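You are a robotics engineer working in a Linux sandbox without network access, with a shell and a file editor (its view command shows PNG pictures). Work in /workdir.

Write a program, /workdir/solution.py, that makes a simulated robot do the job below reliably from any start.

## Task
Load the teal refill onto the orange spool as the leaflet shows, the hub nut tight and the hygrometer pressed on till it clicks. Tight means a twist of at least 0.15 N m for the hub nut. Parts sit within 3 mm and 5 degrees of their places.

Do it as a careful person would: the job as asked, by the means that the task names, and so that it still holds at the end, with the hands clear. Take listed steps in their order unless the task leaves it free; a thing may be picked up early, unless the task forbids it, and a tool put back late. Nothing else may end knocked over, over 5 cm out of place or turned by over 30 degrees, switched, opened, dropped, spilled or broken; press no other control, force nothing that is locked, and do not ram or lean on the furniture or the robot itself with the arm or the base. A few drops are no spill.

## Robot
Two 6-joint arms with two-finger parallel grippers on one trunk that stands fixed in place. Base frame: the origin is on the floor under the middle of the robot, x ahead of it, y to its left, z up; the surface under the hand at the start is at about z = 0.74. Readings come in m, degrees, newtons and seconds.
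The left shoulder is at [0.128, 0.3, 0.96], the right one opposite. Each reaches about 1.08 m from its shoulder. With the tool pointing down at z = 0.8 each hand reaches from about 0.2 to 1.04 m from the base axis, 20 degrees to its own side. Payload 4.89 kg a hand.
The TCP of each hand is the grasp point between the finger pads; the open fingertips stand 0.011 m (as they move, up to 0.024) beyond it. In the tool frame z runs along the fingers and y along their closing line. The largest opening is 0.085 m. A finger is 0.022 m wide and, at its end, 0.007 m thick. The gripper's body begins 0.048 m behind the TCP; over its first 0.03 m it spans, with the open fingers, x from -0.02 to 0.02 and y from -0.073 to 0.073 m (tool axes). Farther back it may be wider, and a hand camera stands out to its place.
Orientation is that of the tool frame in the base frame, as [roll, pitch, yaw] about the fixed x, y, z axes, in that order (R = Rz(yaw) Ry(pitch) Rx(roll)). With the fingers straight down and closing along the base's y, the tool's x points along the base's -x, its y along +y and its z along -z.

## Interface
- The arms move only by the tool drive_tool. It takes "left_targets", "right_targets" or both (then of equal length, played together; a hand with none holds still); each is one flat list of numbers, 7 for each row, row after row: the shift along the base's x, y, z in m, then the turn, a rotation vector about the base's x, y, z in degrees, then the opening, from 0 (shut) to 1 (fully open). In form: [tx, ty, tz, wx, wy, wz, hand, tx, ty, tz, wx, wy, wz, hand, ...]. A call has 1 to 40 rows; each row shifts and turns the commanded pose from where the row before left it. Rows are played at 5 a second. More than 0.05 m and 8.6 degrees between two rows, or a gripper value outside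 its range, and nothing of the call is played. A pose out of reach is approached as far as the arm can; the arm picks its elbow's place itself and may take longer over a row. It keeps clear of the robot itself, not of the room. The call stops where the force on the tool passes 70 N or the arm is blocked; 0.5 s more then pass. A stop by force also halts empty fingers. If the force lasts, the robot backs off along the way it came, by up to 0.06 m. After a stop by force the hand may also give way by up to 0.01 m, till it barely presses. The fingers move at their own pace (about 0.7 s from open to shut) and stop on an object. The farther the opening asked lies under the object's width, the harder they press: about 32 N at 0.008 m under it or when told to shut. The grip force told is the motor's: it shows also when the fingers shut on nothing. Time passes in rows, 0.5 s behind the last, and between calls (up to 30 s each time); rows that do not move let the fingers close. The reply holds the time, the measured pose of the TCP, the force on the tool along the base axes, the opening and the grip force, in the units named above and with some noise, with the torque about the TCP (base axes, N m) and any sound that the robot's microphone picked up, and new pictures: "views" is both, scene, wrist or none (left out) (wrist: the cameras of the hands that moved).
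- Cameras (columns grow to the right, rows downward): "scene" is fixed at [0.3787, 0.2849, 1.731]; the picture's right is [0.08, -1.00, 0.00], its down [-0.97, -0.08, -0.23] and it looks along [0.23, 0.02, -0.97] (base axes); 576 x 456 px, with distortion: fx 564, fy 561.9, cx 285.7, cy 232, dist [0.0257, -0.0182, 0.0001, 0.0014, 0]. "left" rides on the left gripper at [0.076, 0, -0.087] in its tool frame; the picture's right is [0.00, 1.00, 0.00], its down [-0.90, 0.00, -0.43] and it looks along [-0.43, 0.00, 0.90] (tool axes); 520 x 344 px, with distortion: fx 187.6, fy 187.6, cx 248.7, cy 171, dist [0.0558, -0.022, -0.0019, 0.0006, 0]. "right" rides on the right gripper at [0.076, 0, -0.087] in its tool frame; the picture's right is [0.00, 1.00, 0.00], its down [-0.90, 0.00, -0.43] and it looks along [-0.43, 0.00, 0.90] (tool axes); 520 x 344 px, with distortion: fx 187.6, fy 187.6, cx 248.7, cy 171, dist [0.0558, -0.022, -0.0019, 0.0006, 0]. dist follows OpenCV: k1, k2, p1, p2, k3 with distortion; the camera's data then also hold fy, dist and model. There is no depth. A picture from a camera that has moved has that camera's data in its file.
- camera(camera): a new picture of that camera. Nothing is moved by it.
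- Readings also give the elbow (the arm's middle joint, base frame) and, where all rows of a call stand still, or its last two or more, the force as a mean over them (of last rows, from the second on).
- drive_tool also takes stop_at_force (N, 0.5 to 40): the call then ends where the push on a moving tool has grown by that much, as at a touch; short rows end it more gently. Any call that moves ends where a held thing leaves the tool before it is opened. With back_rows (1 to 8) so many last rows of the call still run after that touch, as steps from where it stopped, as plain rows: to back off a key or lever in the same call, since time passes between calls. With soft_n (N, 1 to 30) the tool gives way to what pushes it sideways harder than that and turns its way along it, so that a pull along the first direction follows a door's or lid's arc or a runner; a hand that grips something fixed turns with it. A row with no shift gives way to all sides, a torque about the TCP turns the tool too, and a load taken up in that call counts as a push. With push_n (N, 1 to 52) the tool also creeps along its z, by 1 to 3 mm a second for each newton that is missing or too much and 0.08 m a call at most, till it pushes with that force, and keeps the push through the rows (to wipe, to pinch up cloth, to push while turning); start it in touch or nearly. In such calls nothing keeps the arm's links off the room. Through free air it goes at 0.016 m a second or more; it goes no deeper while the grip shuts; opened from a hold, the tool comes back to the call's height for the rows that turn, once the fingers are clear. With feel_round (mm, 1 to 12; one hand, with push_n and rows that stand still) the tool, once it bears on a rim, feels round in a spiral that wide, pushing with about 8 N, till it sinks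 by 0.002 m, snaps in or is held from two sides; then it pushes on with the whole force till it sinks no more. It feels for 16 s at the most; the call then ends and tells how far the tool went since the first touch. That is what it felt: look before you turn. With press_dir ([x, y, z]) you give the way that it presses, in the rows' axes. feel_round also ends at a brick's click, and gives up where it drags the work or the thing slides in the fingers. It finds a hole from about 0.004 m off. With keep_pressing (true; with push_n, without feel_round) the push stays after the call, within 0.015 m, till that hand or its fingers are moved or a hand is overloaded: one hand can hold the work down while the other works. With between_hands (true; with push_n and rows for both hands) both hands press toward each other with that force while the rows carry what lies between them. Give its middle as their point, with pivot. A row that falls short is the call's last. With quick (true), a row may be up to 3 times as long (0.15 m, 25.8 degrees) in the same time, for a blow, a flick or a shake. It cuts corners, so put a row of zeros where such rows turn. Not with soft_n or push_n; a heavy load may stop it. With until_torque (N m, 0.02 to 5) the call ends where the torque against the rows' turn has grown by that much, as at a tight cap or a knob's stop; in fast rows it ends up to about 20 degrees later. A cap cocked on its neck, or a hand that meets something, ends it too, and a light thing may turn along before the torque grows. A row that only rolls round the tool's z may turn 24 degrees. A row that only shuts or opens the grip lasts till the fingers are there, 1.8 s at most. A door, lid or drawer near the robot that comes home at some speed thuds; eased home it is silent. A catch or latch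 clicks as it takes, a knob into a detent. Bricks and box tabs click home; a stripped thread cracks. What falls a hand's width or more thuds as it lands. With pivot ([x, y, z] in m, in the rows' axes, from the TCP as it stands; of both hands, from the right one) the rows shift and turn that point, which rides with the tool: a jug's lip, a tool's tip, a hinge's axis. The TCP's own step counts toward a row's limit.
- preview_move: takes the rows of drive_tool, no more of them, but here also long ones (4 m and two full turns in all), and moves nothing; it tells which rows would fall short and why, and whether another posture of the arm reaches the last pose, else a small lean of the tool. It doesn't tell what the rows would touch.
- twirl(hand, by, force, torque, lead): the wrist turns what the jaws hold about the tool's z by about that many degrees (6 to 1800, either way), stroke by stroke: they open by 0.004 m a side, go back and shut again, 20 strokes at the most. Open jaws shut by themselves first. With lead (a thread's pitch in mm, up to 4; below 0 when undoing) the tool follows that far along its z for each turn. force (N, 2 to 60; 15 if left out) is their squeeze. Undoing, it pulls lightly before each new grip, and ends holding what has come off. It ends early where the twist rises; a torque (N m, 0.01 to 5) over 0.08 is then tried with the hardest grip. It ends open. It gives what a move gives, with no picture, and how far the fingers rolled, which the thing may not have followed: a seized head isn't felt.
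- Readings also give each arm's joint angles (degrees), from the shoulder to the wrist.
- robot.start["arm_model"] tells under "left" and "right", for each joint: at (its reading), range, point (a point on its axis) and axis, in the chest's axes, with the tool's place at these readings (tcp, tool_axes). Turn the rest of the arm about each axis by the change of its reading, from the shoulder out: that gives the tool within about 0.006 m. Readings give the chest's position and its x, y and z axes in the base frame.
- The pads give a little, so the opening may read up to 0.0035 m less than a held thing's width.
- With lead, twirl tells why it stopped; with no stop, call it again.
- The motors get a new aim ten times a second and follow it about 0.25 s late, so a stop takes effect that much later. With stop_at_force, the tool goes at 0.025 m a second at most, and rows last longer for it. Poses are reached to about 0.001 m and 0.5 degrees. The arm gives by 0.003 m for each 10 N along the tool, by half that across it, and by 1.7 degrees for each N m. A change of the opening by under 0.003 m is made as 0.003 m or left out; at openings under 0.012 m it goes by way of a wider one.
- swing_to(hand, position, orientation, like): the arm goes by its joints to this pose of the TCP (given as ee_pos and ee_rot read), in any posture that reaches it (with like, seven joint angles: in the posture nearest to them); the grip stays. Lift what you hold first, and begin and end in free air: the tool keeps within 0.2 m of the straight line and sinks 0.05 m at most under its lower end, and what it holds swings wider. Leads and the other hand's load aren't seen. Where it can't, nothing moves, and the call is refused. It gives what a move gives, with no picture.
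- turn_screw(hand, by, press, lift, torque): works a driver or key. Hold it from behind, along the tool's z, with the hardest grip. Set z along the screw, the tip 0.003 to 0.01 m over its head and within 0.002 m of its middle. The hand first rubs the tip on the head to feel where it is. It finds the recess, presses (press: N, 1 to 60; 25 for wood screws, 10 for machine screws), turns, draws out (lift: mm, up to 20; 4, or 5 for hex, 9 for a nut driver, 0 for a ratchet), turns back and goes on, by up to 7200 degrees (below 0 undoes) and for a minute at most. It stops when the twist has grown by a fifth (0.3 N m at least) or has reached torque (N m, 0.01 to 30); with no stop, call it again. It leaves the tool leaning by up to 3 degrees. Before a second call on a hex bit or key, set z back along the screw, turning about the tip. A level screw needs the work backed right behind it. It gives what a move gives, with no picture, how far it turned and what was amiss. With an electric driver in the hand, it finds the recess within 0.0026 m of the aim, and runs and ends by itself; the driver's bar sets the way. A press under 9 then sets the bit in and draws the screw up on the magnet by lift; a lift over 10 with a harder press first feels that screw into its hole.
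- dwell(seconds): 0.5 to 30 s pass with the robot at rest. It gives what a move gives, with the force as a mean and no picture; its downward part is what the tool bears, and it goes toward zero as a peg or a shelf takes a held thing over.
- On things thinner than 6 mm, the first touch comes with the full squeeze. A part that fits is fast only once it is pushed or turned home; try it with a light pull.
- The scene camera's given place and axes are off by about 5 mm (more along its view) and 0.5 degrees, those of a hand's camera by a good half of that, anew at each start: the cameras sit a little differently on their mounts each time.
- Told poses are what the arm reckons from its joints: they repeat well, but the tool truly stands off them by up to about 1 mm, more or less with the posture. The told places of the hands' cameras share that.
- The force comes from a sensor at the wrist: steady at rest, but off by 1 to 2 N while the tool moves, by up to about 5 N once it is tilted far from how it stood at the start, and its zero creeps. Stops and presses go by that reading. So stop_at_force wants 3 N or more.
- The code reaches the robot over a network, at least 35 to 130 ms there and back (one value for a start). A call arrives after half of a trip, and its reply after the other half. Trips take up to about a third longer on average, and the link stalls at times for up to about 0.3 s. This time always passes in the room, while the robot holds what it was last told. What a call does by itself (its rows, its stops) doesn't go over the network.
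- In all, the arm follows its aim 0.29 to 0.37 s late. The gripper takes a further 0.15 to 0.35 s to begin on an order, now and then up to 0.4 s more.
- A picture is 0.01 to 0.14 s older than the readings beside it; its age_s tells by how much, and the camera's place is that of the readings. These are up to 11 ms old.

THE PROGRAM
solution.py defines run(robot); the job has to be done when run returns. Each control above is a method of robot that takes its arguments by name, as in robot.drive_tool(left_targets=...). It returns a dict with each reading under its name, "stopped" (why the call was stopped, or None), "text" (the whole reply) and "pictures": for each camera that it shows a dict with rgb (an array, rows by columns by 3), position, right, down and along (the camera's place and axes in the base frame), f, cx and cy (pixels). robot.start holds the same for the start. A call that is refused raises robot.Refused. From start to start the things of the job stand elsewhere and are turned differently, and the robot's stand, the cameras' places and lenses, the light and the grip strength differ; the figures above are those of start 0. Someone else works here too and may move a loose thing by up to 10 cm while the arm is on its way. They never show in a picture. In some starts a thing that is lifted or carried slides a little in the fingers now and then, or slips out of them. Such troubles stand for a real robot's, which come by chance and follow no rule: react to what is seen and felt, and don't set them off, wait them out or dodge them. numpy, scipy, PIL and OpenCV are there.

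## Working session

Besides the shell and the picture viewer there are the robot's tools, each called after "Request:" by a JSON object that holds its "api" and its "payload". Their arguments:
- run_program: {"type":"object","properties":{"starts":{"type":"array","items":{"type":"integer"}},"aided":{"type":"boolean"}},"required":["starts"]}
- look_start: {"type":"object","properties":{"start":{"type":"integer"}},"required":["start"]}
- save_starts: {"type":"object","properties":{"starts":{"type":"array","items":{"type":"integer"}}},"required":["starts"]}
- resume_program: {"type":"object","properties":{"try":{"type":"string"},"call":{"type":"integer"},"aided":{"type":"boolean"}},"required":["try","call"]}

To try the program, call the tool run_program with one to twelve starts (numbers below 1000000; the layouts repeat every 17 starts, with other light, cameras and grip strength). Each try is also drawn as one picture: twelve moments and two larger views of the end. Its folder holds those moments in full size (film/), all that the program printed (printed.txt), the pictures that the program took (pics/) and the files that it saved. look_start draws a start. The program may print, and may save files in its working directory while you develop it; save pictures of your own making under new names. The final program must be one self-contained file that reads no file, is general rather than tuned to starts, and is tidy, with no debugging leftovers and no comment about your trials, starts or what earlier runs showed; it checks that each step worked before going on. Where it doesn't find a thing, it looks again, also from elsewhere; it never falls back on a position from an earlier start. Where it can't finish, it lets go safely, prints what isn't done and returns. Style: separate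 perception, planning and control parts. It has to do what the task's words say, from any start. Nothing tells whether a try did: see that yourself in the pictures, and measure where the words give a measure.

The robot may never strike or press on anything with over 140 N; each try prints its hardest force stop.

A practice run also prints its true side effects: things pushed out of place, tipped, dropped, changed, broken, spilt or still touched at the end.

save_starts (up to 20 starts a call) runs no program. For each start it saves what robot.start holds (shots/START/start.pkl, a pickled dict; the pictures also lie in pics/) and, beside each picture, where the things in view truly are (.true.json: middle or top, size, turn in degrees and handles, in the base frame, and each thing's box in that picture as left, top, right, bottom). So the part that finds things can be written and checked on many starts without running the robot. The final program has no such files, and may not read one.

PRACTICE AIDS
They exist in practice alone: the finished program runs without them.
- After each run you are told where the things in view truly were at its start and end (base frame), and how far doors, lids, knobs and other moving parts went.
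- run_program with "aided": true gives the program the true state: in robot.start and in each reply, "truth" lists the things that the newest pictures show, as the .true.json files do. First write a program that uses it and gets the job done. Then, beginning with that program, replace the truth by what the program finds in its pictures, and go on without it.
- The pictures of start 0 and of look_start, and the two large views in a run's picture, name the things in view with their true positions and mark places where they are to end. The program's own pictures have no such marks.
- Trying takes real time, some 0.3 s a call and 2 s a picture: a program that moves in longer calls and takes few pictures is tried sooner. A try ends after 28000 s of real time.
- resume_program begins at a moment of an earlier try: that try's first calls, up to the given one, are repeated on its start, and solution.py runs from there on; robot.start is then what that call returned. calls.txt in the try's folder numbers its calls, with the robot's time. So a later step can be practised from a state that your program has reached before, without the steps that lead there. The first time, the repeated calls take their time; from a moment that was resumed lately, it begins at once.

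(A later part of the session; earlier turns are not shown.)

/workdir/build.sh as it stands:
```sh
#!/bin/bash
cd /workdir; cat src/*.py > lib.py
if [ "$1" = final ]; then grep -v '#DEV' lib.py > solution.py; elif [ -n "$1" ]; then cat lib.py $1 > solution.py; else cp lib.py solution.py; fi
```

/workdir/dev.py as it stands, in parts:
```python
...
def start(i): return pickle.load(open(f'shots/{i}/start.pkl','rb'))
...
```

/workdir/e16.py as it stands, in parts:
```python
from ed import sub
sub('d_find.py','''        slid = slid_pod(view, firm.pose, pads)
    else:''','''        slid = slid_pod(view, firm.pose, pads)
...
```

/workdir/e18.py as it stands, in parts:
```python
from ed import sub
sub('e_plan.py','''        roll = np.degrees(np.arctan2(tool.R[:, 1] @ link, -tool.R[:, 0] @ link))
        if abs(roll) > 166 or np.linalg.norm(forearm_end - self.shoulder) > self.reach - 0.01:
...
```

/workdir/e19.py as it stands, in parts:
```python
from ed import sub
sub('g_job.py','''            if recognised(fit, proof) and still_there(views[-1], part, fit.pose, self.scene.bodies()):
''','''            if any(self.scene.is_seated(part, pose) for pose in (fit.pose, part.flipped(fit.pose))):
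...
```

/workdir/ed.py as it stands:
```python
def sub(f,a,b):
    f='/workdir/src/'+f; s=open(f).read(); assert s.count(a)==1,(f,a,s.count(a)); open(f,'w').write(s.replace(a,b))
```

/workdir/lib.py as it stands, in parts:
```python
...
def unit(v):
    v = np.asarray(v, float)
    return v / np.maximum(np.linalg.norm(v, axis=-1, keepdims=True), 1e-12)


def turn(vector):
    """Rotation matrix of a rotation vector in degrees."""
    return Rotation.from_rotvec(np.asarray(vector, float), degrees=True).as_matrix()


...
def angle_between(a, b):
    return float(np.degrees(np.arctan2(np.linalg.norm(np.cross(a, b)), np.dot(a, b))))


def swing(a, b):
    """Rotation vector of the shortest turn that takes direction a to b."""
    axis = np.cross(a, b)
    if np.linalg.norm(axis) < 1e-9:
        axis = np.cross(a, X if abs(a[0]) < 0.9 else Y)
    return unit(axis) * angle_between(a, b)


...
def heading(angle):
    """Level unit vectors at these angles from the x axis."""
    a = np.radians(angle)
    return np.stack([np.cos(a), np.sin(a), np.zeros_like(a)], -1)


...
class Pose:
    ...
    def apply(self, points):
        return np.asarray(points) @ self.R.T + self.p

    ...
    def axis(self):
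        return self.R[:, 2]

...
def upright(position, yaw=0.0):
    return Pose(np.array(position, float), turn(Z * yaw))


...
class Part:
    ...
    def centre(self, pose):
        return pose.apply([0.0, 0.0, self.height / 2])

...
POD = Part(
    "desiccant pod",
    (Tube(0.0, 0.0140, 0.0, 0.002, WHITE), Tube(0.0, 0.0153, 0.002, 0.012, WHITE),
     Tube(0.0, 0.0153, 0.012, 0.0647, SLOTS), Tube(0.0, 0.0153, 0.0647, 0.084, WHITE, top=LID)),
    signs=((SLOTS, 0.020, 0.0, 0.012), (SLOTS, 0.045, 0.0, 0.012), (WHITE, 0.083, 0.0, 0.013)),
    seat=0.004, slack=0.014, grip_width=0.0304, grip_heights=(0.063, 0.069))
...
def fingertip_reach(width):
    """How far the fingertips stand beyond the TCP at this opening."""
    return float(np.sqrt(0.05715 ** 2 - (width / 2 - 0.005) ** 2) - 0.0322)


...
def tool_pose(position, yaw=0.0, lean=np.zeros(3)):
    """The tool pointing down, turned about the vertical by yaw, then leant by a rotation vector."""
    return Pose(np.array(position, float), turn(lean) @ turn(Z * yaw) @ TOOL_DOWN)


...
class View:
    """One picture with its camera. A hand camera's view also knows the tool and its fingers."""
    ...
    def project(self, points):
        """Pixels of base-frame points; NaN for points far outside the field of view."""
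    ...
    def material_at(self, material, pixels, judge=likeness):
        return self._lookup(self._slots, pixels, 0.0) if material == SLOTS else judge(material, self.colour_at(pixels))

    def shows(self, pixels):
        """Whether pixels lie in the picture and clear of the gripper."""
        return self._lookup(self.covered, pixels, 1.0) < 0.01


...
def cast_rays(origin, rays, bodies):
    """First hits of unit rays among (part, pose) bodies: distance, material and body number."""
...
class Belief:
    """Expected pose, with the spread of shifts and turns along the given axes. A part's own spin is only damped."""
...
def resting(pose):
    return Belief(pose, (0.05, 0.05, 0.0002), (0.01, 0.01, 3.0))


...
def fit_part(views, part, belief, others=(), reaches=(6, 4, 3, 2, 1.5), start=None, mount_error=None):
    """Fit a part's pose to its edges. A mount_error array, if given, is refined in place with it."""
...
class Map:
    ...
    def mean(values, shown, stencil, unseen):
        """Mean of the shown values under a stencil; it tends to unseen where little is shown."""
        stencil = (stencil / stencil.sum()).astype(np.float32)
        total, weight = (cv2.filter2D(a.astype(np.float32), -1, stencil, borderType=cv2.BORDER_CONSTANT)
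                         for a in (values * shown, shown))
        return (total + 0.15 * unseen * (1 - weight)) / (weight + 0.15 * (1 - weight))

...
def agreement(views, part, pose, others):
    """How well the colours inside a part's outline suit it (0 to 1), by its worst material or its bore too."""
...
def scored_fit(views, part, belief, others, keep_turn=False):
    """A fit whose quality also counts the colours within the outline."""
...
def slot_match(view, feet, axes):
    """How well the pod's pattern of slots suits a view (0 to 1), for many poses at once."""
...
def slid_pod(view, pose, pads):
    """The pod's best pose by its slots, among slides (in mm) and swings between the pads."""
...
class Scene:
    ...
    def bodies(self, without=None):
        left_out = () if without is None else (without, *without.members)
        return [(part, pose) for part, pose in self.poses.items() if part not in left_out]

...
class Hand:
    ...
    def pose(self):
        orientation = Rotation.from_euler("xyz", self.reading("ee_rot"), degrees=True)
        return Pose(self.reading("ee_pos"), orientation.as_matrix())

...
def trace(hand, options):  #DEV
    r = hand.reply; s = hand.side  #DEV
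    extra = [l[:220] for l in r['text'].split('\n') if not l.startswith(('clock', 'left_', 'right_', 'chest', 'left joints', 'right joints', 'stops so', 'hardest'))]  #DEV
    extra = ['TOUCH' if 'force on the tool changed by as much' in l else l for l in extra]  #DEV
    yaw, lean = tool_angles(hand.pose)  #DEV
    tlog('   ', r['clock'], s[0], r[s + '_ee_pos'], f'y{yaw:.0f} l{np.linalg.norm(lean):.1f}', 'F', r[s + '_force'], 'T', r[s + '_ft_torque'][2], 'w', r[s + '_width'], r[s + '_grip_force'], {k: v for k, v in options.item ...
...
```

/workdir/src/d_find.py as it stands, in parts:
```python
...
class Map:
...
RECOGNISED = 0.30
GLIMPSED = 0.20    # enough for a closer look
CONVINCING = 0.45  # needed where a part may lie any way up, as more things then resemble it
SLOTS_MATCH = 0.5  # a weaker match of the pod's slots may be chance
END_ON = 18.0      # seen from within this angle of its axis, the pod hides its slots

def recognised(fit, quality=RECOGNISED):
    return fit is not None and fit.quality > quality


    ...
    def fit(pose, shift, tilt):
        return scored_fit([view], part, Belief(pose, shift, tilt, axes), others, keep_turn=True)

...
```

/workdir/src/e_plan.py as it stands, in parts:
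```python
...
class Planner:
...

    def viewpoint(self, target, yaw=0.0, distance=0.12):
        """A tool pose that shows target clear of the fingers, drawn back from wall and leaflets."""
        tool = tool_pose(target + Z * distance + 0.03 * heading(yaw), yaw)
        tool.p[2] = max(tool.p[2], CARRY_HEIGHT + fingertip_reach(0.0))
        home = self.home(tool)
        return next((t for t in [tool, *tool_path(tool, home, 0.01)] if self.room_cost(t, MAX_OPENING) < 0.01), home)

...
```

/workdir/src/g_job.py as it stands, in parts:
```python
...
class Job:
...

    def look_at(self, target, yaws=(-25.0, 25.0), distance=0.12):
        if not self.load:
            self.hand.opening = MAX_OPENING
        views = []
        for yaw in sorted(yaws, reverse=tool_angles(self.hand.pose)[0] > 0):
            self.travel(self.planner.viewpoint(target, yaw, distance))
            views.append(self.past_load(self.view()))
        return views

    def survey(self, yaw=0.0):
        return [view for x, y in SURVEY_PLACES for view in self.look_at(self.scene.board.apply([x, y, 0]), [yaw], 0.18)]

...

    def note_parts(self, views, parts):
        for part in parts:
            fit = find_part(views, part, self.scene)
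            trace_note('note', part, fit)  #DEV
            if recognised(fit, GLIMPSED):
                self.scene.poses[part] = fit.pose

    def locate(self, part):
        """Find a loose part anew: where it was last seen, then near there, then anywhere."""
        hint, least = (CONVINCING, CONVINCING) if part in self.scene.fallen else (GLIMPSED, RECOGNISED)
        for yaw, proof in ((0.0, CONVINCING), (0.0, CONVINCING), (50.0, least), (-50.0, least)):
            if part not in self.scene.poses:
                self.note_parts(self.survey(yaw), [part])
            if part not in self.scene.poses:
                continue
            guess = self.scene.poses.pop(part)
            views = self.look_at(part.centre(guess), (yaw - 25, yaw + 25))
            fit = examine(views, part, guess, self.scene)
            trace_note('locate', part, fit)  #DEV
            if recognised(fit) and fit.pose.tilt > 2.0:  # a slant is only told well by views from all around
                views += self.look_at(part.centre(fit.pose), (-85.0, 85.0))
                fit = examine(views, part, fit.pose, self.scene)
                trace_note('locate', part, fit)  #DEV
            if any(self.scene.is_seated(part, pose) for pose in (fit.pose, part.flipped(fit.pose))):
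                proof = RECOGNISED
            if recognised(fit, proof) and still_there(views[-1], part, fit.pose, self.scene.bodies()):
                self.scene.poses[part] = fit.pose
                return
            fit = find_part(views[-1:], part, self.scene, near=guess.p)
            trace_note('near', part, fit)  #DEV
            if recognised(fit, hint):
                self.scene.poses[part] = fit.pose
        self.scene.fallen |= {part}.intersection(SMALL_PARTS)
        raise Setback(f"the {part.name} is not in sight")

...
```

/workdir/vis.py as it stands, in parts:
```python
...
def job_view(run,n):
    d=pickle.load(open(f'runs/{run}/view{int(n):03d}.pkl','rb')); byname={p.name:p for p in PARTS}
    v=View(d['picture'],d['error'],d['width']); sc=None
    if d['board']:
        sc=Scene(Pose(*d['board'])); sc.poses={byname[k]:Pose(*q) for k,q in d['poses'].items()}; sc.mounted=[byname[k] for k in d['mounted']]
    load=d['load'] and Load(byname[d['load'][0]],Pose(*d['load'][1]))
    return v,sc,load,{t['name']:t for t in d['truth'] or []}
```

```bash
cd /workdir && grep -E '^\[.*(locate|near|note|held|seated) desiccant' runs/025_start82/trace.txt; for r in runs/019_start65 runs/028_start65; do grep -E '^\[.*(locate|near|note) desiccant' $r/trace.txt | head -5; done; cat t18.py t33.py vis.py
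```

```text
[8] note desiccant pod q0.25 n275 c[0.7139 0.2752 0.791 ] tilt 0.0 yaw -0
[38] locate desiccant pod q0.63 n105 c[0.7218 0.2756 0.7881] tilt 9.2 yaw -0
[40] locate desiccant pod q0.26 n251 c[0.7152 0.275  0.7909] tilt 0.0 yaw -0
[40] near desiccant pod q0.23 n59 c[0.7157 0.2768 0.791 ] tilt 0.0 yaw 0
[42] locate desiccant pod q0.29 n126 c[0.7147 0.2752 0.791 ] tilt 0.0 yaw -0
[42] near desiccant pod q0.37 n64 c[0.7147 0.2745 0.791 ] tilt 0.0 yaw 0
[44] locate desiccant pod q0.33 n125 c[0.7158 0.2745 0.791 ] tilt 0.0 yaw -0
[46] held desiccant pod q0.15 n117 c[0.4569 0.4144 0.9013] tilt 0.6 yaw -3 vs exp [-0.7 -0.1 -0. ] 0.2 firm/slid 0.15/0.42
[47] held desiccant pod q0.24 n95 c[0.4563 0.3654 0.8714] tilt 0.1 yaw -3 vs exp [-0.6 -0.2 -0. ] 0.1 firm/slid 0.24/0.45
[49] seated desiccant pod q0.65 n55 c[0.4581 0.3664 0.795 ] tilt 0.0 yaw -3 vs exp [-0.2 -0.6 -0. ] 0.0
[8] note desiccant pod q0.55 n288 c[0.7151 0.2763 0.7967] tilt 0.5 yaw -1
[36] locate desiccant pod q0.62 n122 c[0.7156 0.2763 0.791 ] tilt 0.0 yaw -1
[8] note desiccant pod q0.58 n286 c[0.7158 0.2763 0.7968] tilt 0.3 yaw -1 | ERR [-0.2  1.3  5.8] true tilt 0 yaw -71.0
[56] locate desiccant pod q0.65 n123 c[0.716  0.2763 0.791 ] tilt 0.0 yaw -1 | ERR [-0.   0.3 -0. ] true tilt 0 yaw -71.0
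[59] locate desiccant pod q0.88 n244 c[0.5364 0.488  0.7643] tilt 90.0 yaw -46 | ERR [0.4 0.  0.3] true tilt 90 yaw -136.0
[61] locate desiccant pod q0.80 n504 c[0.5364 0.488  0.7642] tilt 90.0 yaw -46 | ERR [ 0.4 -0.   0.2] true tilt 90 yaw -136.0
import pickle,sys,numpy as np
from PIL import Image
ims=[]
for n in sys.argv[2:]:
    d=pickle.load(open(f'runs/{sys.argv[1]}/view{int(n):03d}.pkl','rb'))
    ims.append(np.asarray(d['picture']['rgb'])[...,:3])
rows=[np.hstack(ims[i:i+2]+[np.zeros_like(ims[0])]*(2-len(ims[i:i+2]))) for i in range(0,len(ims),2)]
Image.fromarray(np.vstack(rows).astype(np.uint8)).save('v/x.png')
# crops of a part (by truth) in saved views: t33.py name run:n ...
from vis import *
import sys
name=sys.argv[1]; ims=[]
for a in sys.argv[2:]:
    run,n=a.split(':'); v,sc,load,T=job_view(run,n)
    if name not in T: print(a,'no truth'); continue
    t=T[name]; c=v.project(np.array(t['centre'])); rad=0.05/v.pixel_size(np.array(t['centre'])); size=260
    k=size/(2*rad); M=np.array([[-k,0,size/2+k*c[0]],[0,-k,size/2+k*c[1]]])
    im=np.clip(v.rgb/255,0,1)**0.7*255
    ims.append(cv2.warpAffine(im.astype(np.uint8),M,(size,size),flags=cv2.INTER_CUBIC)); print(a,{k:x for k,x in t.items() if k not in('box',)})
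while len(ims)%4: ims.append(ims[0]*0)
from PIL import Image
Image.fromarray(np.vstack([np.hstack(ims[i:i+4]) for i in range(0,len(ims),4)])).save('v/x.png')
from lib import *
from dev import *
def load(run,n): return pickle.load(open(f'runs/{run}/{n}.pkl','rb'))
def tpose(part,t):
    return upright([t['centre'][0],t['centre'][1],t['centre'][2]-part.height/2],t['yaw'])
def tr(r): return {t['name']:t for t in r['truth']}
def draw(view,part,pose,others=(),size=420,cover=True):
    e=visible_edges(view,part,pose,others); px=view.project(e.points)
    c=view.project(part.centre(pose)); rad=max(part.radius,part.height/2)*1.45/view.pixel_size(part.centre(pose))
    k=size/(2*rad); M=np.array([[-k,0,size/2+k*c[0]],[0,-k,size/2+k*c[1]]])
    im=np.clip(view.rgb/255,0,1)**0.7*255
    if cover: im[...,2]+=view.covered*40
    im=cv2.warpAffine(np.clip(im,0,255).astype(np.uint8),M,(size,size),flags=cv2.INTER_CUBIC)
    if len(px):
        off,st=measure_edges(view,e,2)
        for p,o,s in zip(px,off,st):
            q=M@np.append(p,1); cv2.circle(im,(int(round(q[0])),int(round(q[1]))),1,(0,255,0) if abs(o)<0.7 and s>0.5 else (255,0,0),-1)
    return im
import glob
def survey(i):
    o=pickle.load(open(glob.glob(f'runs/01[12]_start{i}/survey.pkl')[0],'rb')); T={}
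    for r in o: T.update(tr(r))
    return [View(r['pictures']['left'],None,0.085) for r in o[:4]],[View(r['pictures']['scene']) for r in o[4:]],T
def u8(v): return np.clip(v.rgb,0,255).astype(np.uint8)
def job_view(run,n):
    d=pickle.load(open(f'runs/{run}/view{int(n):03d}.pkl','rb')); byname={p.name:p for p in PARTS}
    v=View(d['picture'],d['error'],d['width']); sc=None
    if d['board']:
        sc=Scene(Pose(*d['board'])); sc.poses={byname[k]:Pose(*q) for k,q in d['poses'].items()}; sc.mounted=[byname[k] for k in d['mounted']]
    load=d['load'] and Load(byname[d['load'][0]],Pose(*d['load'][1]))
    return v,sc,load,{t['name']:t for t in d['truth'] or []}
```

```bash
cd /workdir && python3 t18.py 025_start82 37 38 39 40 46 47
```

```text
(no output)
```

View /workdir/v/x.png

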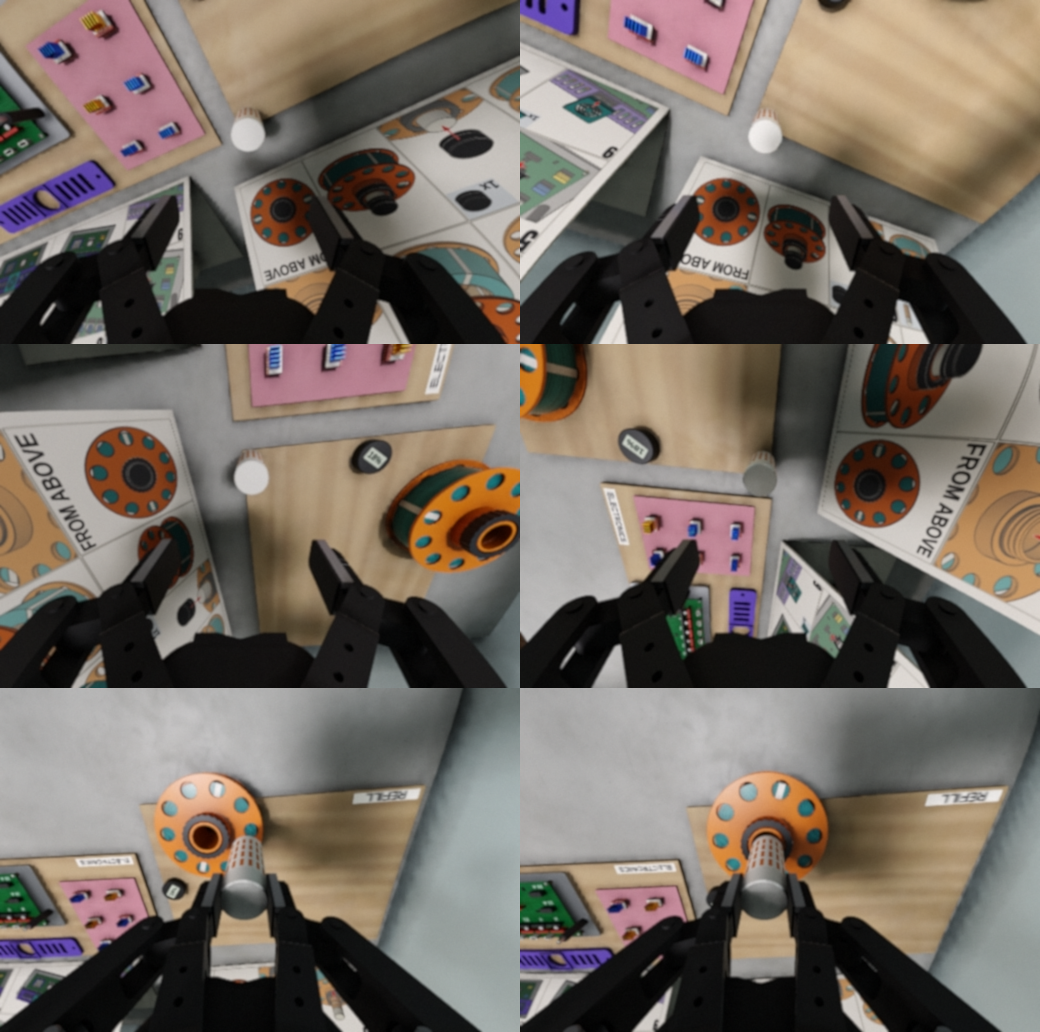

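```bash
cd /workdir && ./build.sh && cat > t42.py <<'EOF'
from vis import *
import sys,os
from multiprocessing import Pool
def one(a):
    run,n=a
    v,sc,load,T=job_view(run,n)
    if not load or load.part is not POD: return None
    pads=v.tool.apply(Z*(fingertip_reach(POD.grip_width)-0.005))
    firm=scored_fit([v],POD,Belief(v.tool@load.grip,(0.002,0.0004,0.0002),(0.3,0.3,0.3),v.tool.R),sc.bodies(),keep_turn=True)
    ang=angle_between(firm.pose.axis,v.camera.p-POD.centre(firm.pose))
    fq=float(slot_match(v,firm.pose.p[None],firm.pose.axis[None])[0])
    s=slid_pod(v,firm.pose,pads)
    da,dc=angle_between(s.pose.axis,firm.pose.axis),1000*np.linalg.norm(POD.centre(s.pose)-POD.centre(firm.pose))
    t=T.get(POD.name); err=t and (round(1000*np.linalg.norm(POD.centre(firm.pose)-t['centre']),1),round(1000*np.linalg.norm(POD.centre(s.pose)-t['centre']),1))
    return run,n,round(ang),round(firm.quality,2),round(fq,2),round(s.quality,2),round(da,1),round(dc,1),err
jobs=[]
for r in sorted(glob.glob('runs/0*')):
    if int(r[5:8])<18 or not os.path.exists(r+'/trace.txt'): continue
    ns=re.findall(r'^\[(\d+)\] held desiccant',open(r+'/trace.txt').read(),re.M)
    jobs+=[(r[5:],n) for n in ns[:8]]
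print(len(jobs))
with Pool(2) as p: res=[r for r in p.map(one,jobs) if r]
pickle.dump(res,open('t42.pkl','wb'))
EOF
time python3 t42.py && python3 - <<'EOF'
import pickle,numpy as np
res=pickle.load(open('/workdir/t42.pkl','rb'))
same=[r for r in res if r[6]<=1.5 and r[7]<=1.5]
print('same',len(same),'q pct',np.percentile([r[5] for r in same if r[2]>18],[0,2,5,10,25,50]).round(2))
print('differs:')
for r in sorted(res,key=lambda r:r[5]):
    if (r[6]>1.5 or r[7]>1.5) and r[5]>1.25*r[4] and r[2]>18: print(*r[:8],r[8] and tuple(map(float,r[8])))
EOF
```

```text
202
same 109 q pct [0.45 0.46 0.49 0.54 0.6  0.69]
differs:
024_start68 72 26 0.19 0.04 0.25 8.4 18.1 (16.5, 33.3)
018_start62 33 30 0.32 0.19 0.4 0.6 4.7 None
020_start62 48 30 0.48 0.22 0.42 0.6 3.2 (1.6, 3.0)
025_start82 46 29 0.6 0.15 0.42 1.8 1.6 None
022_start74 33 31 0.19 0.14 0.44 1.2 12.0 None
023_start66 52 31 0.37 0.24 0.45 3.0 2.2 (2.0, 3.2)
019_start66 33 31 0.53 0.31 0.5 1.8 2.3 None
023_start66 53 34 0.28 0.37 0.52 0.0 3.2 (3.7, 1.3)
024_start55 61 30 0.46 0.22 0.52 1.8 1.8 (2.6, 2.9)
018_start56 33 30 0.33 0.39 0.53 1.2 2.4 None
020_start64 53 29 0.41 0.0 0.54 1.2 5.4 (7.3, 1.9)
021_start66 60 31 0.47 0.0 0.54 0.3 9.9 (2.1, 10.1)
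021_start66 70 30 0.42 0.0 0.55 0.0 5.5 (6.2, 7.1)
025_start81 38 31 0.48 0.38 0.55 1.5 2.1 None
021_start63 80 131 0.04 0.04 0.57 23.4 12.5 (14.5, 2.4)
019_start70 38 31 0.54 0.37 0.58 1.8 1.8 None
021_start66 65 31 0.52 0.0 0.59 0.3 9.0 (1.4, 9.2)
022_start76 35 132 0.05 0.0 0.59 26.4 11.1 None
021_start66 61 33 0.19 0.16 0.6 0.3 3.8 (9.8, 11.7)
022_start75 33 29 0.34 0.35 0.61 1.8 2.1 None
019_start58 36 29 0.35 0.5 0.66 1.2 1.8 None
021_start66 66 33 0.19 0.18 0.66 0.6 4.4 (8.9, 11.6)
020_start60 48 32 0.24 0.1 0.69 1.2 9.5 (11.1, 2.3)
023_start64 80 48 0.11 0.06 0.69 22.5 13.1 (14.0, 1.1)
026_start64 50 69 0.49 0.54 0.75 4.5 1.0 (1.6, 1.4)
023_start64 61 48 0.3 0.14 0.79 0.3 9.0 (1.1, 8.5)
024_start66 64 68 0.46 0.37 0.79 5.1 3.1 (4.7, 2.6)
023_start68 93 69 0.36 0.58 0.8 4.5 0.9 (1.5, 1.3)
025_start110 35 132 0.4 0.37 0.81 1.8 5.0 None
026_start68 55 70 0.39 0.34 0.81 7.2 2.3 (2.3, 1.4)
025_start85 51 132 0.48 0.65 0.82 2.1 0.9 None
021_start63 67 49 0.39 0.16 0.83 0.3 8.1 (1.2, 7.2)
025_start93 37 132 0.28 0.65 0.84 1.2 3.5 None
019_start59 38 132 0.39 0.34 0.86 1.2 7.1 None
023_start68 74 133 0.46 0.52 0.87 0.0 5.4 (2.3, 3.2)
real	1m22.721s
user	2m16.718s
sys	0m21.728s
```

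```bash
cd /workdir && cat > t43.py <<'EOF'
from vis import *
import sys,os
def parts(views,part,pose,others):
    centre, size = part.centre(pose), np.hypot(part.radius, part.height / 2); out=[]
    for view in views:
        sheet = np.mgrid[-1:1:31j, -1:1:31j].reshape(2, -1).T * size
        points = centre + sheet @ turn(swing(Z, centre - view.camera.p))[:, :2].T
        _, material, owner = cast_rays(view.camera.p, unit(points - view.camera.p), [(part, pose), *others])
        px=view.project(points)[None]; seen=view.shows(px)[0]&(owner==0)
        out.append({int(s):(int((seen&(material==s)).sum()),round(float(view.material_at(s,px[:,seen&(material==s)],plausibility).mean()),2)) for s in set(material[seen])})
    return out
if __name__=='__main__':
  for r in sorted(glob.glob('runs/0*')):
    if int(r[5:8])<18 or not os.path.exists(r+'/trace.txt'): continue
    m=re.findall(r'^\[(\d+)\] locate desiccant pod q([\d.]+) n\d+ c\[([^\]]*)\] tilt ([\d.]+)',open(r+'/trace.txt').read(),re.M)
    m=[x for x in m if float(x[3])<20 and float(x[1])>0.2][:1]
    if not m or float(m[0][1])>0.64: continue
    n=int(m[0][0]); c=np.array(m[0][2].split(),float)
    vs=[job_view(r[5:],k) for k in (n-1,n)]; sc=vs[0][1]; views=[v[0] for v in vs]
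    pose=upright([c[0],c[1],0.749])
    f=fit_part(views,POD,resting(pose),sc.bodies(POD),(6,4,3,2,1.5))
    print(r[5:],m[0][1],round(f.quality,2),round(agreement(views,POD,f.pose,sc.bodies(POD)),2),parts(views,POD,f.pose,sc.bodies(POD)))
EOF
python3 t43.py
```

```text
018_start56 0.62 0.84 0.65 [{8: (25, 0.51), 6: (18, 0.92), 7: (120, 1.0)}, {8: (25, 0.51), 6: (16, 0.95), 7: (123, 1.0)}]
018_start57 0.64 0.79 0.74 [{8: (24, 0.69), 6: (16, 0.89), 7: (123, 1.0)}, {8: (26, 0.62), 6: (16, 0.89), 7: (121, 1.0)}]
018_start62 0.57 0.79 0.63 [{8: (21, 0.52), 6: (18, 0.77), 7: (123, 1.0)}, {8: (24, 0.49), 6: (16, 0.88), 7: (122, 1.0)}]
018_start64 0.62 0.77 0.73 [{8: (26, 0.67), 6: (16, 0.9), 7: (123, 1.0)}, {8: (27, 0.57), 6: (17, 0.96), 7: (120, 1.0)}]
018_start67 0.63 0.77 0.75 [{8: (26, 0.7), 6: (17, 0.87), 7: (120, 1.0)}, {8: (27, 0.61), 6: (15, 0.97), 7: (121, 1.0)}]
019_start52 0.64 0.83 0.68 [{8: (27, 0.59), 6: (17, 0.82), 7: (119, 1.0)}, {8: (26, 0.57), 6: (18, 0.86), 7: (122, 1.0)}]
019_start55 0.51 0.74 0.59 [{8: (28, 0.44), 6: (16, 0.9), 7: (120, 1.0)}, {8: (26, 0.46), 6: (16, 0.81), 7: (123, 1.0)}]
019_start58 0.62 0.76 0.74 [{8: (25, 0.7), 6: (17, 0.87), 7: (120, 1.0)}, {8: (25, 0.6), 6: (17, 0.86), 7: (121, 1.0)}]
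019_start63 0.48 0.69 0.59 [{8: (26, 0.46), 6: (15, 0.86), 7: (120, 1.0)}, {8: (24, 0.44), 6: (18, 0.89), 7: (120, 1.0)}]
019_start65 0.62 0.77 0.74 [{8: (25, 0.67), 6: (17, 0.87), 7: (121, 1.0)}, {8: (24, 0.61), 6: (17, 0.92), 7: (120, 1.0)}]
019_start66 0.50 0.68 0.64 [{8: (27, 0.5), 6: (17, 0.92), 7: (119, 1.0)}, {8: (26, 0.5), 6: (18, 0.97), 7: (122, 1.0)}]
019_start69 0.62 0.77 0.74 [{8: (21, 0.69), 6: (13, 0.82), 7: (125, 1.0)}, {8: (22, 0.6), 6: (13, 0.92), 7: (124, 1.0)}]
019_start70 0.49 0.75 0.54 [{8: (26, 0.43), 6: (16, 0.74), 7: (121, 1.0)}, {8: (28, 0.4), 6: (15, 0.76), 7: (120, 1.0)}]
020_start52 0.55 0.73 0.67 [{8: (28, 0.56), 6: (16, 0.85), 7: (118, 1.0)}, {8: (27, 0.55), 6: (17, 0.88), 7: (120, 1.0)}]
020_start53 0.64 0.82 0.7 [{8: (21, 0.66), 6: (13, 0.6), 7: (124, 1.0)}, {8: (22, 0.58), 6: (13, 0.9), 7: (122, 1.0)}]
020_start56 0.60 0.83 0.64 [{8: (25, 0.48), 6: (18, 0.94), 7: (121, 1.0)}, {8: (25, 0.52), 6: (16, 0.95), 7: (123, 1.0)}]
020_start62 0.54 0.75 0.62 [{8: (21, 0.52), 6: (15, 0.78), 7: (124, 1.0)}, {8: (25, 0.47), 6: (18, 0.89), 7: (120, 1.0)}]
020_start64 0.63 0.8 0.72 [{8: (26, 0.67), 6: (16, 0.91), 7: (123, 1.0)}, {8: (28, 0.55), 6: (16, 0.92), 7: (119, 1.0)}]
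021_start63 0.47 0.69 0.57 [{8: (26, 0.42), 6: (16, 0.87), 7: (120, 1.0)}, {8: (24, 0.42), 6: (16, 0.93), 7: (122, 1.0)}]
021_start64 0.62 0.77 0.73 [{8: (26, 0.68), 6: (18, 0.93), 7: (122, 1.0)}, {8: (28, 0.59), 6: (16, 0.91), 7: (119, 1.0)}]
021_start66 0.50 0.71 0.61 [{8: (27, 0.48), 6: (17, 0.9), 7: (119, 1.0)}, {8: (26, 0.45), 6: (16, 0.97), 7: (123, 1.0)}]
022_start72 0.55 0.74 0.66 [{8: (25, 0.56), 6: (17, 0.87), 7: (121, 1.0)}, {8: (26, 0.51), 6: (17, 0.88), 7: (122, 1.0)}]
022_start73 0.58 0.74 0.71 [{8: (25, 0.65), 6: (16, 0.9), 7: (123, 1.0)}, {8: (27, 0.55), 6: (15, 0.92), 7: (121, 1.0)}]
022_start74 0.55 0.75 0.64 [{8: (28, 0.57), 6: (15, 0.94), 7: (120, 1.0)}, {8: (26, 0.44), 6: (18, 0.87), 7: (122, 1.0)}]
022_start75 0.57 0.76 0.66 [{8: (25, 0.58), 6: (17, 0.8), 7: (119, 1.0)}, {8: (24, 0.53), 6: (17, 0.84), 7: (119, 1.0)}]
023_start63 0.44 0.65 0.58 [{8: (28, 0.46), 6: (15, 0.94), 7: (120, 1.0)}, {8: (26, 0.4), 6: (16, 0.9), 7: (122, 1.0)}]
023_start64 0.63 0.78 0.73 [{8: (26, 0.69), 6: (18, 0.91), 7: (122, 1.0)}, {8: (28, 0.57), 6: (16, 0.95), 7: (120, 1.0)}]
023_start66 0.51 0.71 0.63 [{8: (26, 0.47), 6: (16, 0.91), 7: (121, 1.0)}, {8: (26, 0.51), 6: (18, 0.97), 7: (120, 1.0)}]
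024_start55 0.55 0.72 0.68 [{8: (28, 0.59), 6: (17, 0.92), 7: (121, 1.0)}, {8: (31, 0.53), 6: (15, 0.91), 7: (123, 1.0)}]
024_start66 0.52 0.74 0.61 [{8: (26, 0.47), 6: (17, 0.89), 7: (120, 1.0)}, {8: (26, 0.46), 6: (17, 0.97), 7: (120, 1.0)}]
025_start80 0.63 0.75 0.78 [{8: (26, 0.7), 6: (17, 0.87), 7: (121, 1.0)}, {8: (26, 0.71), 6: (16, 0.88), 7: (125, 1.0)}]
025_start81 0.61 0.8 0.68 [{8: (28, 0.54), 6: (15, 0.89), 7: (119, 1.0)}, {8: (26, 0.58), 6: (17, 0.96), 7: (121, 1.0)}]
025_start82 0.63 0.52 0.4 [{8: (24, 0.23), 6: (18, 0.87), 7: (120, 1.0)}, {8: (26, 0.23), 6: (16, 0.93), 7: (120, 1.0)}]
025_start83 0.59 0.73 0.73 [{8: (24, 0.64), 6: (17, 0.86), 7: (120, 1.0)}, {8: (23, 0.63), 6: (17, 0.93), 7: (121, 1.0)}]
026_start53 0.62 0.8 0.7 [{8: (21, 0.66), 6: (14, 0.64), 7: (123, 1.0)}, {8: (22, 0.59), 6: (14, 0.88), 7: (122, 1.0)}]
026_start62 0.55 0.75 0.63 [{8: (21, 0.51), 6: (15, 0.85), 7: (123, 1.0)}, {8: (24, 0.51), 6: (20, 0.89), 7: (119, 1.0)}]
026_start64 0.63 0.8 0.72 [{8: (26, 0.66), 6: (16, 0.9), 7: (123, 1.0)}, {8: (27, 0.57), 6: (16, 0.95), 7: (121, 1.0)}]
028_start52 0.61 0.8 0.68 [{8: (28, 0.57), 6: (16, 0.86), 7: (118, 1.0)}, {8: (27, 0.57), 6: (17, 0.85), 7: (119, 1.0)}]
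028_start56 0.61 0.82 0.65 [{8: (25, 0.52), 6: (18, 0.92), 7: (120, 1.0)}, {8: (24, 0.51), 6: (16, 0.92), 7: (122, 1.0)}]
028_start62 0.50 0.71 0.61 [{8: (22, 0.55), 6: (17, 0.79), 7: (123, 1.0)}, {8: (25, 0.43), 6: (16, 0.89), 7: (123, 1.0)}]
```

```bash
cd /workdir && cat > e20.py <<'EOF'
from ed import sub
sub('d_find.py','SLOTS_MATCH = 0.5  # a weaker match of the pod\'s slots may be chance\nEND_ON = 18.0      #','SLOTS_MATCH = 0.35  # a weaker match of the pod\'s slots may be chance\nEND_ON = 18.0       #')
sub('d_find.py','''GLIMPSED = 0.20    # enough for a closer look
CONVINCING = 0.45  #''','''GLIMPSED = 0.20     # enough to reckon with the part being there
SUSPECTED = 0.10    # enough for a closer look
CONVINCING = 0.45   #''')
sub('e_plan.py','''    def viewpoint(self, target, yaw=0.0, distance=0.12):
        """A tool pose that shows target clear of the fingers, drawn back from wall and leaflets."""
        tool = tool_pose(target + Z * distance + 0.03 * heading(yaw), yaw)
''','''    def viewpoint(self, target, yaw, distance, back):
        """A tool pose that shows target clear of the fingers, drawn back from wall and leaflets."""
        tool = tool_pose(target + Z * distance + (0.03 - back) * heading(yaw), yaw)
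''')
sub('g_job.py','''    def look_at(self, target, yaws=(-25.0, 25.0), distance=0.12):
''','''    def look_at(self, target, yaws=(-25.0, 25.0), distance=0.12, back=0.0):
''')
sub('g_job.py','viewpoint(target, yaw, distance))','viewpoint(target, yaw, distance, back))')
sub('g_job.py','''    def note_parts(self, views, parts):
''','''    def note_parts(self, views, parts, quality=GLIMPSED):
''')
sub('g_job.py','''            if recognised(fit, GLIMPSED):
                self.scene.poses[part] = fit.pose

    def locate''','''            if recognised(fit, quality):
                self.scene.poses[part] = fit.pose

    def locate''')
sub('g_job.py','''                self.note_parts(self.survey(yaw), [part])
''','''                self.note_parts(self.survey(yaw), [part], SUSPECTED)
''')
sub('g_job.py','''            views = self.look_at(part.centre(guess), (yaw - 25, yaw + 25))
''','''            back = 0.06 if part is POD and guess.tilt < 45 else 0.0  # its slots hardly show from straight above
            views = self.look_at(part.centre(guess), (yaw - 25, yaw + 25), back=back)
''')
sub('g_job.py','''self.look_at(part.centre(fit.pose), (-85.0, 85.0))''','''self.look_at(part.centre(fit.pose), (-85.0, 85.0), back=back)''')
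EOF
python3 e20.py && ./build.sh; grep -h '^\[.*note' runs/025_*/trace.txt runs/022_*/trace.txt runs/019_*/trace.txt runs/018_*/trace.txt | awk '{for(i=1;i<=NF;i++) if($i ~ /^q0/) print $3, $i}' | sort | awk '{a[$1]=a[$1]" "substr($2,2)} END{for(k in a){print k, substr(a[k],1,70)}}'
```

```text
lower  0.50 0.53 0.53 0.53 0.53 0.54 0.57 0.58 0.59 0.59 0.59 0.61 0.63 0.63
filament  0.45 0.46 0.48 0.49 0.49 0.50 0.51 0.52 0.53 0.54 0.54 0.55 0.55 0.55
desiccant  0.25 0.31 0.36 0.36 0.42 0.43 0.44 0.45 0.46 0.46 0.49 0.50 0.50 0.51
upper  0.40 0.49 0.52 0.53 0.54 0.54 0.54 0.55 0.57 0.57 0.58 0.59 0.60 0.61
hub  0.45 0.63 0.63 0.66 0.66 0.66 0.67 0.67 0.68 0.69 0.69 0.69 0.69 0.69
hygrometer  0.52 0.59 0.64 0.65 0.66 0.66 0.67 0.68 0.68 0.69 0.69 0.69 0.70 0.70
```

Request:
{"api": "save_starts", "payload": {"starts": [82,1001,1002,1003,1004,1005,1006,1007,1008,1009,1010,1011,1012,1013,1014,1015,1016,1017,1018,1019]}}

```text
shots/82: start.pkl, pics/000_scene.true.json, pics/000_right.true.json, pics/000_left.true.json
shots/1001: start.pkl, pics/000_scene.true.json, pics/000_right.true.json, pics/000_left.true.json
shots/1002: start.pkl, pics/000_scene.true.json, pics/000_right.true.json, pics/000_left.true.json
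shots/1003: start.pkl, pics/000_scene.true.json, pics/000_right.true.json, pics/000_left.true.json
shots/1004: start.pkl, pics/000_scene.true.json, pics/000_right.true.json, pics/000_left.true.json
shots/1005: start.pkl, pics/000_scene.true.json, pics/000_right.true.json, pics/000_left.true.json
shots/1006: start.pkl, pics/000_scene.true.json, pics/000_right.true.json, pics/000_left.true.json
shots/1007: start.pkl, pics/000_scene.true.json, pics/000_right.true.json, pics/000_left.true.json
shots/1008: start.pkl, pics/000_scene.true.json, pics/000_right.true.json, pics/000_left.true.json
shots/1009: start.pkl, pics/000_scene.true.json, pics/000_right.true.json, pics/000_left.true.json
shots/1010: start.pkl, pics/000_scene.true.json, pics/000_right.true.json, pics/000_left.true.json
shots/1011: start.pkl, pics/000_scene.true.json, pics/000_right.true.json, pics/000_left.true.json
shots/1012: start.pkl, pics/000_scene.true.json, pics/000_right.true.json, pics/000_left.true.json
shots/1013: start.pkl, pics/000_scene.true.json, pics/000_right.true.json, pics/000_left.true.json
shots/1014: start.pkl, pics/000_scene.true.json, pics/000_right.true.json, pics/000_left.true.json
shots/1015: start.pkl, pics/000_scene.true.json, pics/000_right.true.json, pics/000_left.true.json
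shots/1016: start.pkl, pics/000_scene.true.json, pics/000_right.true.json, pics/000_left.true.json
shots/1017: start.pkl, pics/000_scene.true.json, pics/000_right.true.json, pics/000_left.true.json
shots/1018: start.pkl, pics/000_scene.true.json, pics/000_right.true.json, pics/000_left.true.json
shots/1019: start.pkl, pics/000_scene.true.json, pics/000_right.true.json, pics/000_left.true.json
```

Request:
{"api": "save_starts", "payload": {"starts": [1020,1021,1022,1023,1024,1025,1026,1027,1028,1029,1030,1031,1032,1033,1034,1035,1036,1037,1038,1039]}}

```text
shots/1020: start.pkl, pics/000_scene.true.json, pics/000_right.true.json, pics/000_left.true.json
shots/1021: start.pkl, pics/000_scene.true.json, pics/000_right.true.json, pics/000_left.true.json
shots/1022: start.pkl, pics/000_scene.true.json, pics/000_right.true.json, pics/000_left.true.json
shots/1023: start.pkl, pics/000_scene.true.json, pics/000_right.true.json, pics/000_left.true.json
shots/1024: start.pkl, pics/000_scene.true.json, pics/000_right.true.json, pics/000_left.true.json
shots/1025: start.pkl, pics/000_scene.true.json, pics/000_right.true.json, pics/000_left.true.json
shots/1026: start.pkl, pics/000_scene.true.json, pics/000_right.true.json, pics/000_left.true.json
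shots/1027: start.pkl, pics/000_scene.true.json, pics/000_right.true.json, pics/000_left.true.json
shots/1028: start.pkl, pics/000_scene.true.json, pics/000_right.true.json, pics/000_left.true.json
shots/1029: start.pkl, pics/000_scene.true.json, pics/000_right.true.json, pics/000_left.true.json
shots/1030: start.pkl, pics/000_scene.true.json, pics/000_right.true.json, pics/000_left.true.json
shots/1031: start.pkl, pics/000_scene.true.json, pics/000_right.true.json, pics/000_left.true.json
shots/1032: start.pkl, pics/000_scene.true.json, pics/000_right.true.json, pics/000_left.true.json
shots/1033: start.pkl, pics/000_scene.true.json, pics/000_right.true.json, pics/000_left.true.json
shots/1034: start.pkl, pics/000_scene.true.json, pics/000_right.true.json, pics/000_left.true.json
shots/1035: start.pkl, pics/000_scene.true.json, pics/000_right.true.json, pics/000_left.true.json
shots/1036: start.pkl, pics/000_scene.true.json, pics/000_right.true.json, pics/000_left.true.json
shots/1037: start.pkl, pics/000_scene.true.json, pics/000_right.true.json, pics/000_left.true.json
shots/1038: start.pkl, pics/000_scene.true.json, pics/000_right.true.json, pics/000_left.true.json
shots/1039: start.pkl, pics/000_scene.true.json, pics/000_right.true.json, pics/000_left.true.json
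```

Request:
{"api": "save_starts", "payload": {"starts": [1040,1041,1042,1043,1044,1045,1046,1047,1048,1049,1050,1051,1052,1053,1054,1055,1056,1057,1058,1059]}}

```text
shots/1040: start.pkl, pics/000_scene.true.json, pics/000_right.true.json, pics/000_left.true.json
shots/1041: start.pkl, pics/000_scene.true.json, pics/000_right.true.json, pics/000_left.true.json
shots/1042: start.pkl, pics/000_scene.true.json, pics/000_right.true.json, pics/000_left.true.json
shots/1043: start.pkl, pics/000_scene.true.json, pics/000_right.true.json, pics/000_left.true.json
shots/1044: start.pkl, pics/000_scene.true.json, pics/000_right.true.json, pics/000_left.true.json
shots/1045: start.pkl, pics/000_scene.true.json, pics/000_right.true.json, pics/000_left.true.json
shots/1046: start.pkl, pics/000_scene.true.json, pics/000_right.true.json, pics/000_left.true.json
shots/1047: start.pkl, pics/000_scene.true.json, pics/000_right.true.json, pics/000_left.true.json
shots/1048: start.pkl, pics/000_scene.true.json, pics/000_right.true.json, pics/000_left.true.json
shots/1049: start.pkl, pics/000_scene.true.json, pics/000_right.true.json, pics/000_left.true.json
shots/1050: start.pkl, pics/000_scene.true.json, pics/000_right.true.json, pics/000_left.true.json
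shots/1051: start.pkl, pics/000_scene.true.json, pics/000_right.true.json, pics/000_left.true.json
shots/1052: start.pkl, pics/000_scene.true.json, pics/000_right.true.json, pics/000_left.true.json
shots/1053: start.pkl, pics/000_scene.true.json, pics/000_right.true.json, pics/000_left.true.json
shots/1054: start.pkl, pics/000_scene.true.json, pics/000_right.true.json, pics/000_left.true.json
shots/1055: start.pkl, pics/000_scene.true.json, pics/000_right.true.json, pics/000_left.true.json
shots/1056: start.pkl, pics/000_scene.true.json, pics/000_right.true.json, pics/000_left.true.json
shots/1057: start.pkl, pics/000_scene.true.json, pics/000_right.true.json, pics/000_left.true.json
shots/1058: start.pkl, pics/000_scene.true.json, pics/000_right.true.json, pics/000_left.true.json
shots/1059: start.pkl, pics/000_scene.true.json, pics/000_right.true.json, pics/000_left.true.json
```

Request:
{"api": "save_starts", "payload": {"starts": [1060,1061,1062,1063,1064,1065,1066,1067,1068,1069,1070,1071,1072,1073,1074,1075,1076,1077,1078,1079]}}

```text
shots/1060: start.pkl, pics/000_scene.true.json, pics/000_right.true.json, pics/000_left.true.json
shots/1061: start.pkl, pics/000_scene.true.json, pics/000_right.true.json, pics/000_left.true.json
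shots/1062: start.pkl, pics/000_scene.true.json, pics/000_right.true.json, pics/000_left.true.json
shots/1063: start.pkl, pics/000_scene.true.json, pics/000_right.true.json, pics/000_left.true.json
shots/1064: start.pkl, pics/000_scene.true.json, pics/000_right.true.json, pics/000_left.true.json
shots/1065: start.pkl, pics/000_scene.true.json, pics/000_right.true.json, pics/000_left.true.json
shots/1066: start.pkl, pics/000_scene.true.json, pics/000_right.true.json, pics/000_left.true.json
shots/1067: start.pkl, pics/000_scene.true.json, pics/000_right.true.json, pics/000_left.true.json
shots/1068: start.pkl, pics/000_scene.true.json, pics/000_right.true.json, pics/000_left.true.json
shots/1069: start.pkl, pics/000_scene.true.json, pics/000_right.true.json, pics/000_left.true.json
shots/1070: start.pkl, pics/000_scene.true.json, pics/000_right.true.json, pics/000_left.true.json
shots/1071: start.pkl, pics/000_scene.true.json, pics/000_right.true.json, pics/000_left.true.json
shots/1072: start.pkl, pics/000_scene.true.json, pics/000_right.true.json, pics/000_left.true.json
shots/1073: start.pkl, pics/000_scene.true.json, pics/000_right.true.json, pics/000_left.true.json
shots/1074: start.pkl, pics/000_scene.true.json, pics/000_right.true.json, pics/000_left.true.json
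shots/1075: start.pkl, pics/000_scene.true.json, pics/000_right.true.json, pics/000_left.true.json
shots/1076: start.pkl, pics/000_scene.true.json, pics/000_right.true.json, pics/000_left.true.json
shots/1077: start.pkl, pics/000_scene.true.json, pics/000_right.true.json, pics/000_left.true.json
shots/1078: start.pkl, pics/000_scene.true.json, pics/000_right.true.json, pics/000_left.true.json
shots/1079: start.pkl, pics/000_scene.true.json, pics/000_right.true.json, pics/000_left.true.json
```

Request:
{"api": "save_starts", "payload": {"starts": [1080,1081,1082,1083,1084,1085,1086,1087,1088,1089,1090,1091,1092,1093,1094,1095,1096,1097,1098,1099]}}

```text
shots/1080: start.pkl, pics/000_scene.true.json, pics/000_right.true.json, pics/000_left.true.json
shots/1081: start.pkl, pics/000_scene.true.json, pics/000_right.true.json, pics/000_left.true.json
shots/1082: start.pkl, pics/000_scene.true.json, pics/000_right.true.json, pics/000_left.true.json
shots/1083: start.pkl, pics/000_scene.true.json, pics/000_right.true.json, pics/000_left.true.json
shots/1084: start.pkl, pics/000_scene.true.json, pics/000_right.true.json, pics/000_left.true.json
shots/1085: start.pkl, pics/000_scene.true.json, pics/000_right.true.json, pics/000_left.true.json
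shots/1086: start.pkl, pics/000_scene.true.json, pics/000_right.true.json, pics/000_left.true.json
shots/1087: start.pkl, pics/000_scene.true.json, pics/000_right.true.json, pics/000_left.true.json
shots/1088: start.pkl, pics/000_scene.true.json, pics/000_right.true.json, pics/000_left.true.json
shots/1089: start.pkl, pics/000_scene.true.json, pics/000_right.true.json, pics/000_left.true.json
shots/1090: start.pkl, pics/000_scene.true.json, pics/000_right.true.json, pics/000_left.true.json
shots/1091: start.pkl, pics/000_scene.true.json, pics/000_right.true.json, pics/000_left.true.json
shots/1092: start.pkl, pics/000_scene.true.json, pics/000_right.true.json, pics/000_left.true.json
shots/1093: start.pkl, pics/000_scene.true.json, pics/000_right.true.json, pics/000_left.true.json
shots/1094: start.pkl, pics/000_scene.true.json, pics/000_right.true.json, pics/000_left.true.json
shots/1095: start.pkl, pics/000_scene.true.json, pics/000_right.true.json, pics/000_left.true.json
shots/1096: start.pkl, pics/000_scene.true.json, pics/000_right.true.json, pics/000_left.true.json
shots/1097: start.pkl, pics/000_scene.true.json, pics/000_right.true.json, pics/000_left.true.json
shots/1098: start.pkl, pics/000_scene.true.json, pics/000_right.true.json, pics/000_left.true.json
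shots/1099: start.pkl, pics/000_scene.true.json, pics/000_right.true.json, pics/000_left.true.json
```

```bash
cd /workdir && cat > t44.py <<'EOF'
from lib import *
import pickle,glob
rows=[]
for f in glob.glob('shots/*/start.pkl'):
    n=int(f.split('/')[1]); s=pickle.load(open(f,'rb')); rgb=np.asarray(s['pictures']['left']['rgb'],np.float32)[...,:3]
    g=rgb.mean(-1)
    a=cv2.GaussianBlur(g,(0,0),0.6); b=cv2.GaussianBlur(g,(0,0),2.5)
    ga=np.hypot(cv2.Sobel(a,cv2.CV_32F,1,0),cv2.Sobel(a,cv2.CV_32F,0,1)); gb=np.hypot(cv2.Sobel(b,cv2.CV_32F,1,0),cv2.Sobel(b,cv2.CV_32F,0,1))
    m=(gb>np.percentile(gb,97)); m[:200]=0
    sharp=np.percentile(ga[m],80)/np.percentile(gb[m],80)
    noise=np.median(np.abs(g-cv2.medianBlur(g,3))[g>60]); noise=np.std((g-cv2.GaussianBlur(g,(0,0),1.2))[(gb<4)&(g>50)])
    v=View(s['pictures']['left']); k=v.rgb[g>60].mean(0)/rgb[g>60].mean(0)
    rows.append((n,sharp,np.percentile(rgb.max(-1),90),noise,np.log(k[2]/k[0]),np.log(k[1]/np.sqrt(k[0]*k[2])),(rgb.max(-1)>250).mean()))
R=np.array(rows); print(len(R))
for i,name in enumerate(['sharp','bright','noise','warm','green','sat'],1):
    o=R[np.argsort(R[:,i])]
    print(name,'median',round(np.median(R[:,i]),3),'\n  low',[(int(r[0]),round(float(r[i]),2)) for r in o[:7]],'\n  high',[(int(r[0]),round(float(r[i]),2)) for r in o[-5:]])
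print(R[R[:,0]==82].round(2))
EOF
python3 t44.py
```

```text
117
sharp median 2.205 
  low [(1004, 1.84), (82, 1.86), (1028, 1.87), (1098, 1.88), (1068, 1.88), (11, 1.89), (1036, 1.92)] 
  high [(1037, 2.51), (12, 2.51), (1057, 2.52), (1096, 2.58), (1045, 2.6)]
bright median 176.0 
  low [(1057, 130.0), (1031, 145.0), (1032, 147.0), (1063, 147.0), (1099, 147.0), (1058, 148.0), (5, 148.0)] 
  high [(1055, 207.0), (1069, 208.0), (10, 214.0), (1096, 218.0), (1052, 224.0)]
noise median 1.282 
  low [(1036, 0.76), (1098, 0.77), (1018, 0.77), (82, 0.8), (1074, 0.81), (1091, 0.82), (1068, 0.83)] 
  high [(1033, 2.0), (12, 2.01), (1020, 2.12), (1009, 2.14), (1019, 2.29)]
warm median -0.005 
  low [(1053, -0.18), (1015, -0.12), (1082, -0.12), (1089, -0.11), (13, -0.11), (4, -0.1), (1021, -0.1)] 
  high [(1061, 0.12), (1063, 0.12), (1009, 0.12), (1025, 0.13), (1008, 0.16)]
green median -0.027 
  low [(1024, -0.07), (1042, -0.06), (1072, -0.06), (1059, -0.06), (1038, -0.06), (1015, -0.06), (1022, -0.05)] 
  high [(1025, 0.01), (1048, 0.01), (1082, 0.01), (16, 0.02), (2, 0.02)]
sat median 0.0 
  low [(3, 0.0), (1039, 0.0), (1073, 0.0), (1095, 0.0), (1040, 0.0), (1046, 0.0), (1078, 0.0)] 
  high [(10, 0.0), (1096, 0.0), (1055, 0.01), (1051, 0.01), (1052, 0.03)]
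[[ 8.20e+01  1.86e+00  1.76e+02  8.00e-01 -4.00e-02 -3.00e-02  0.00e+00]]
```

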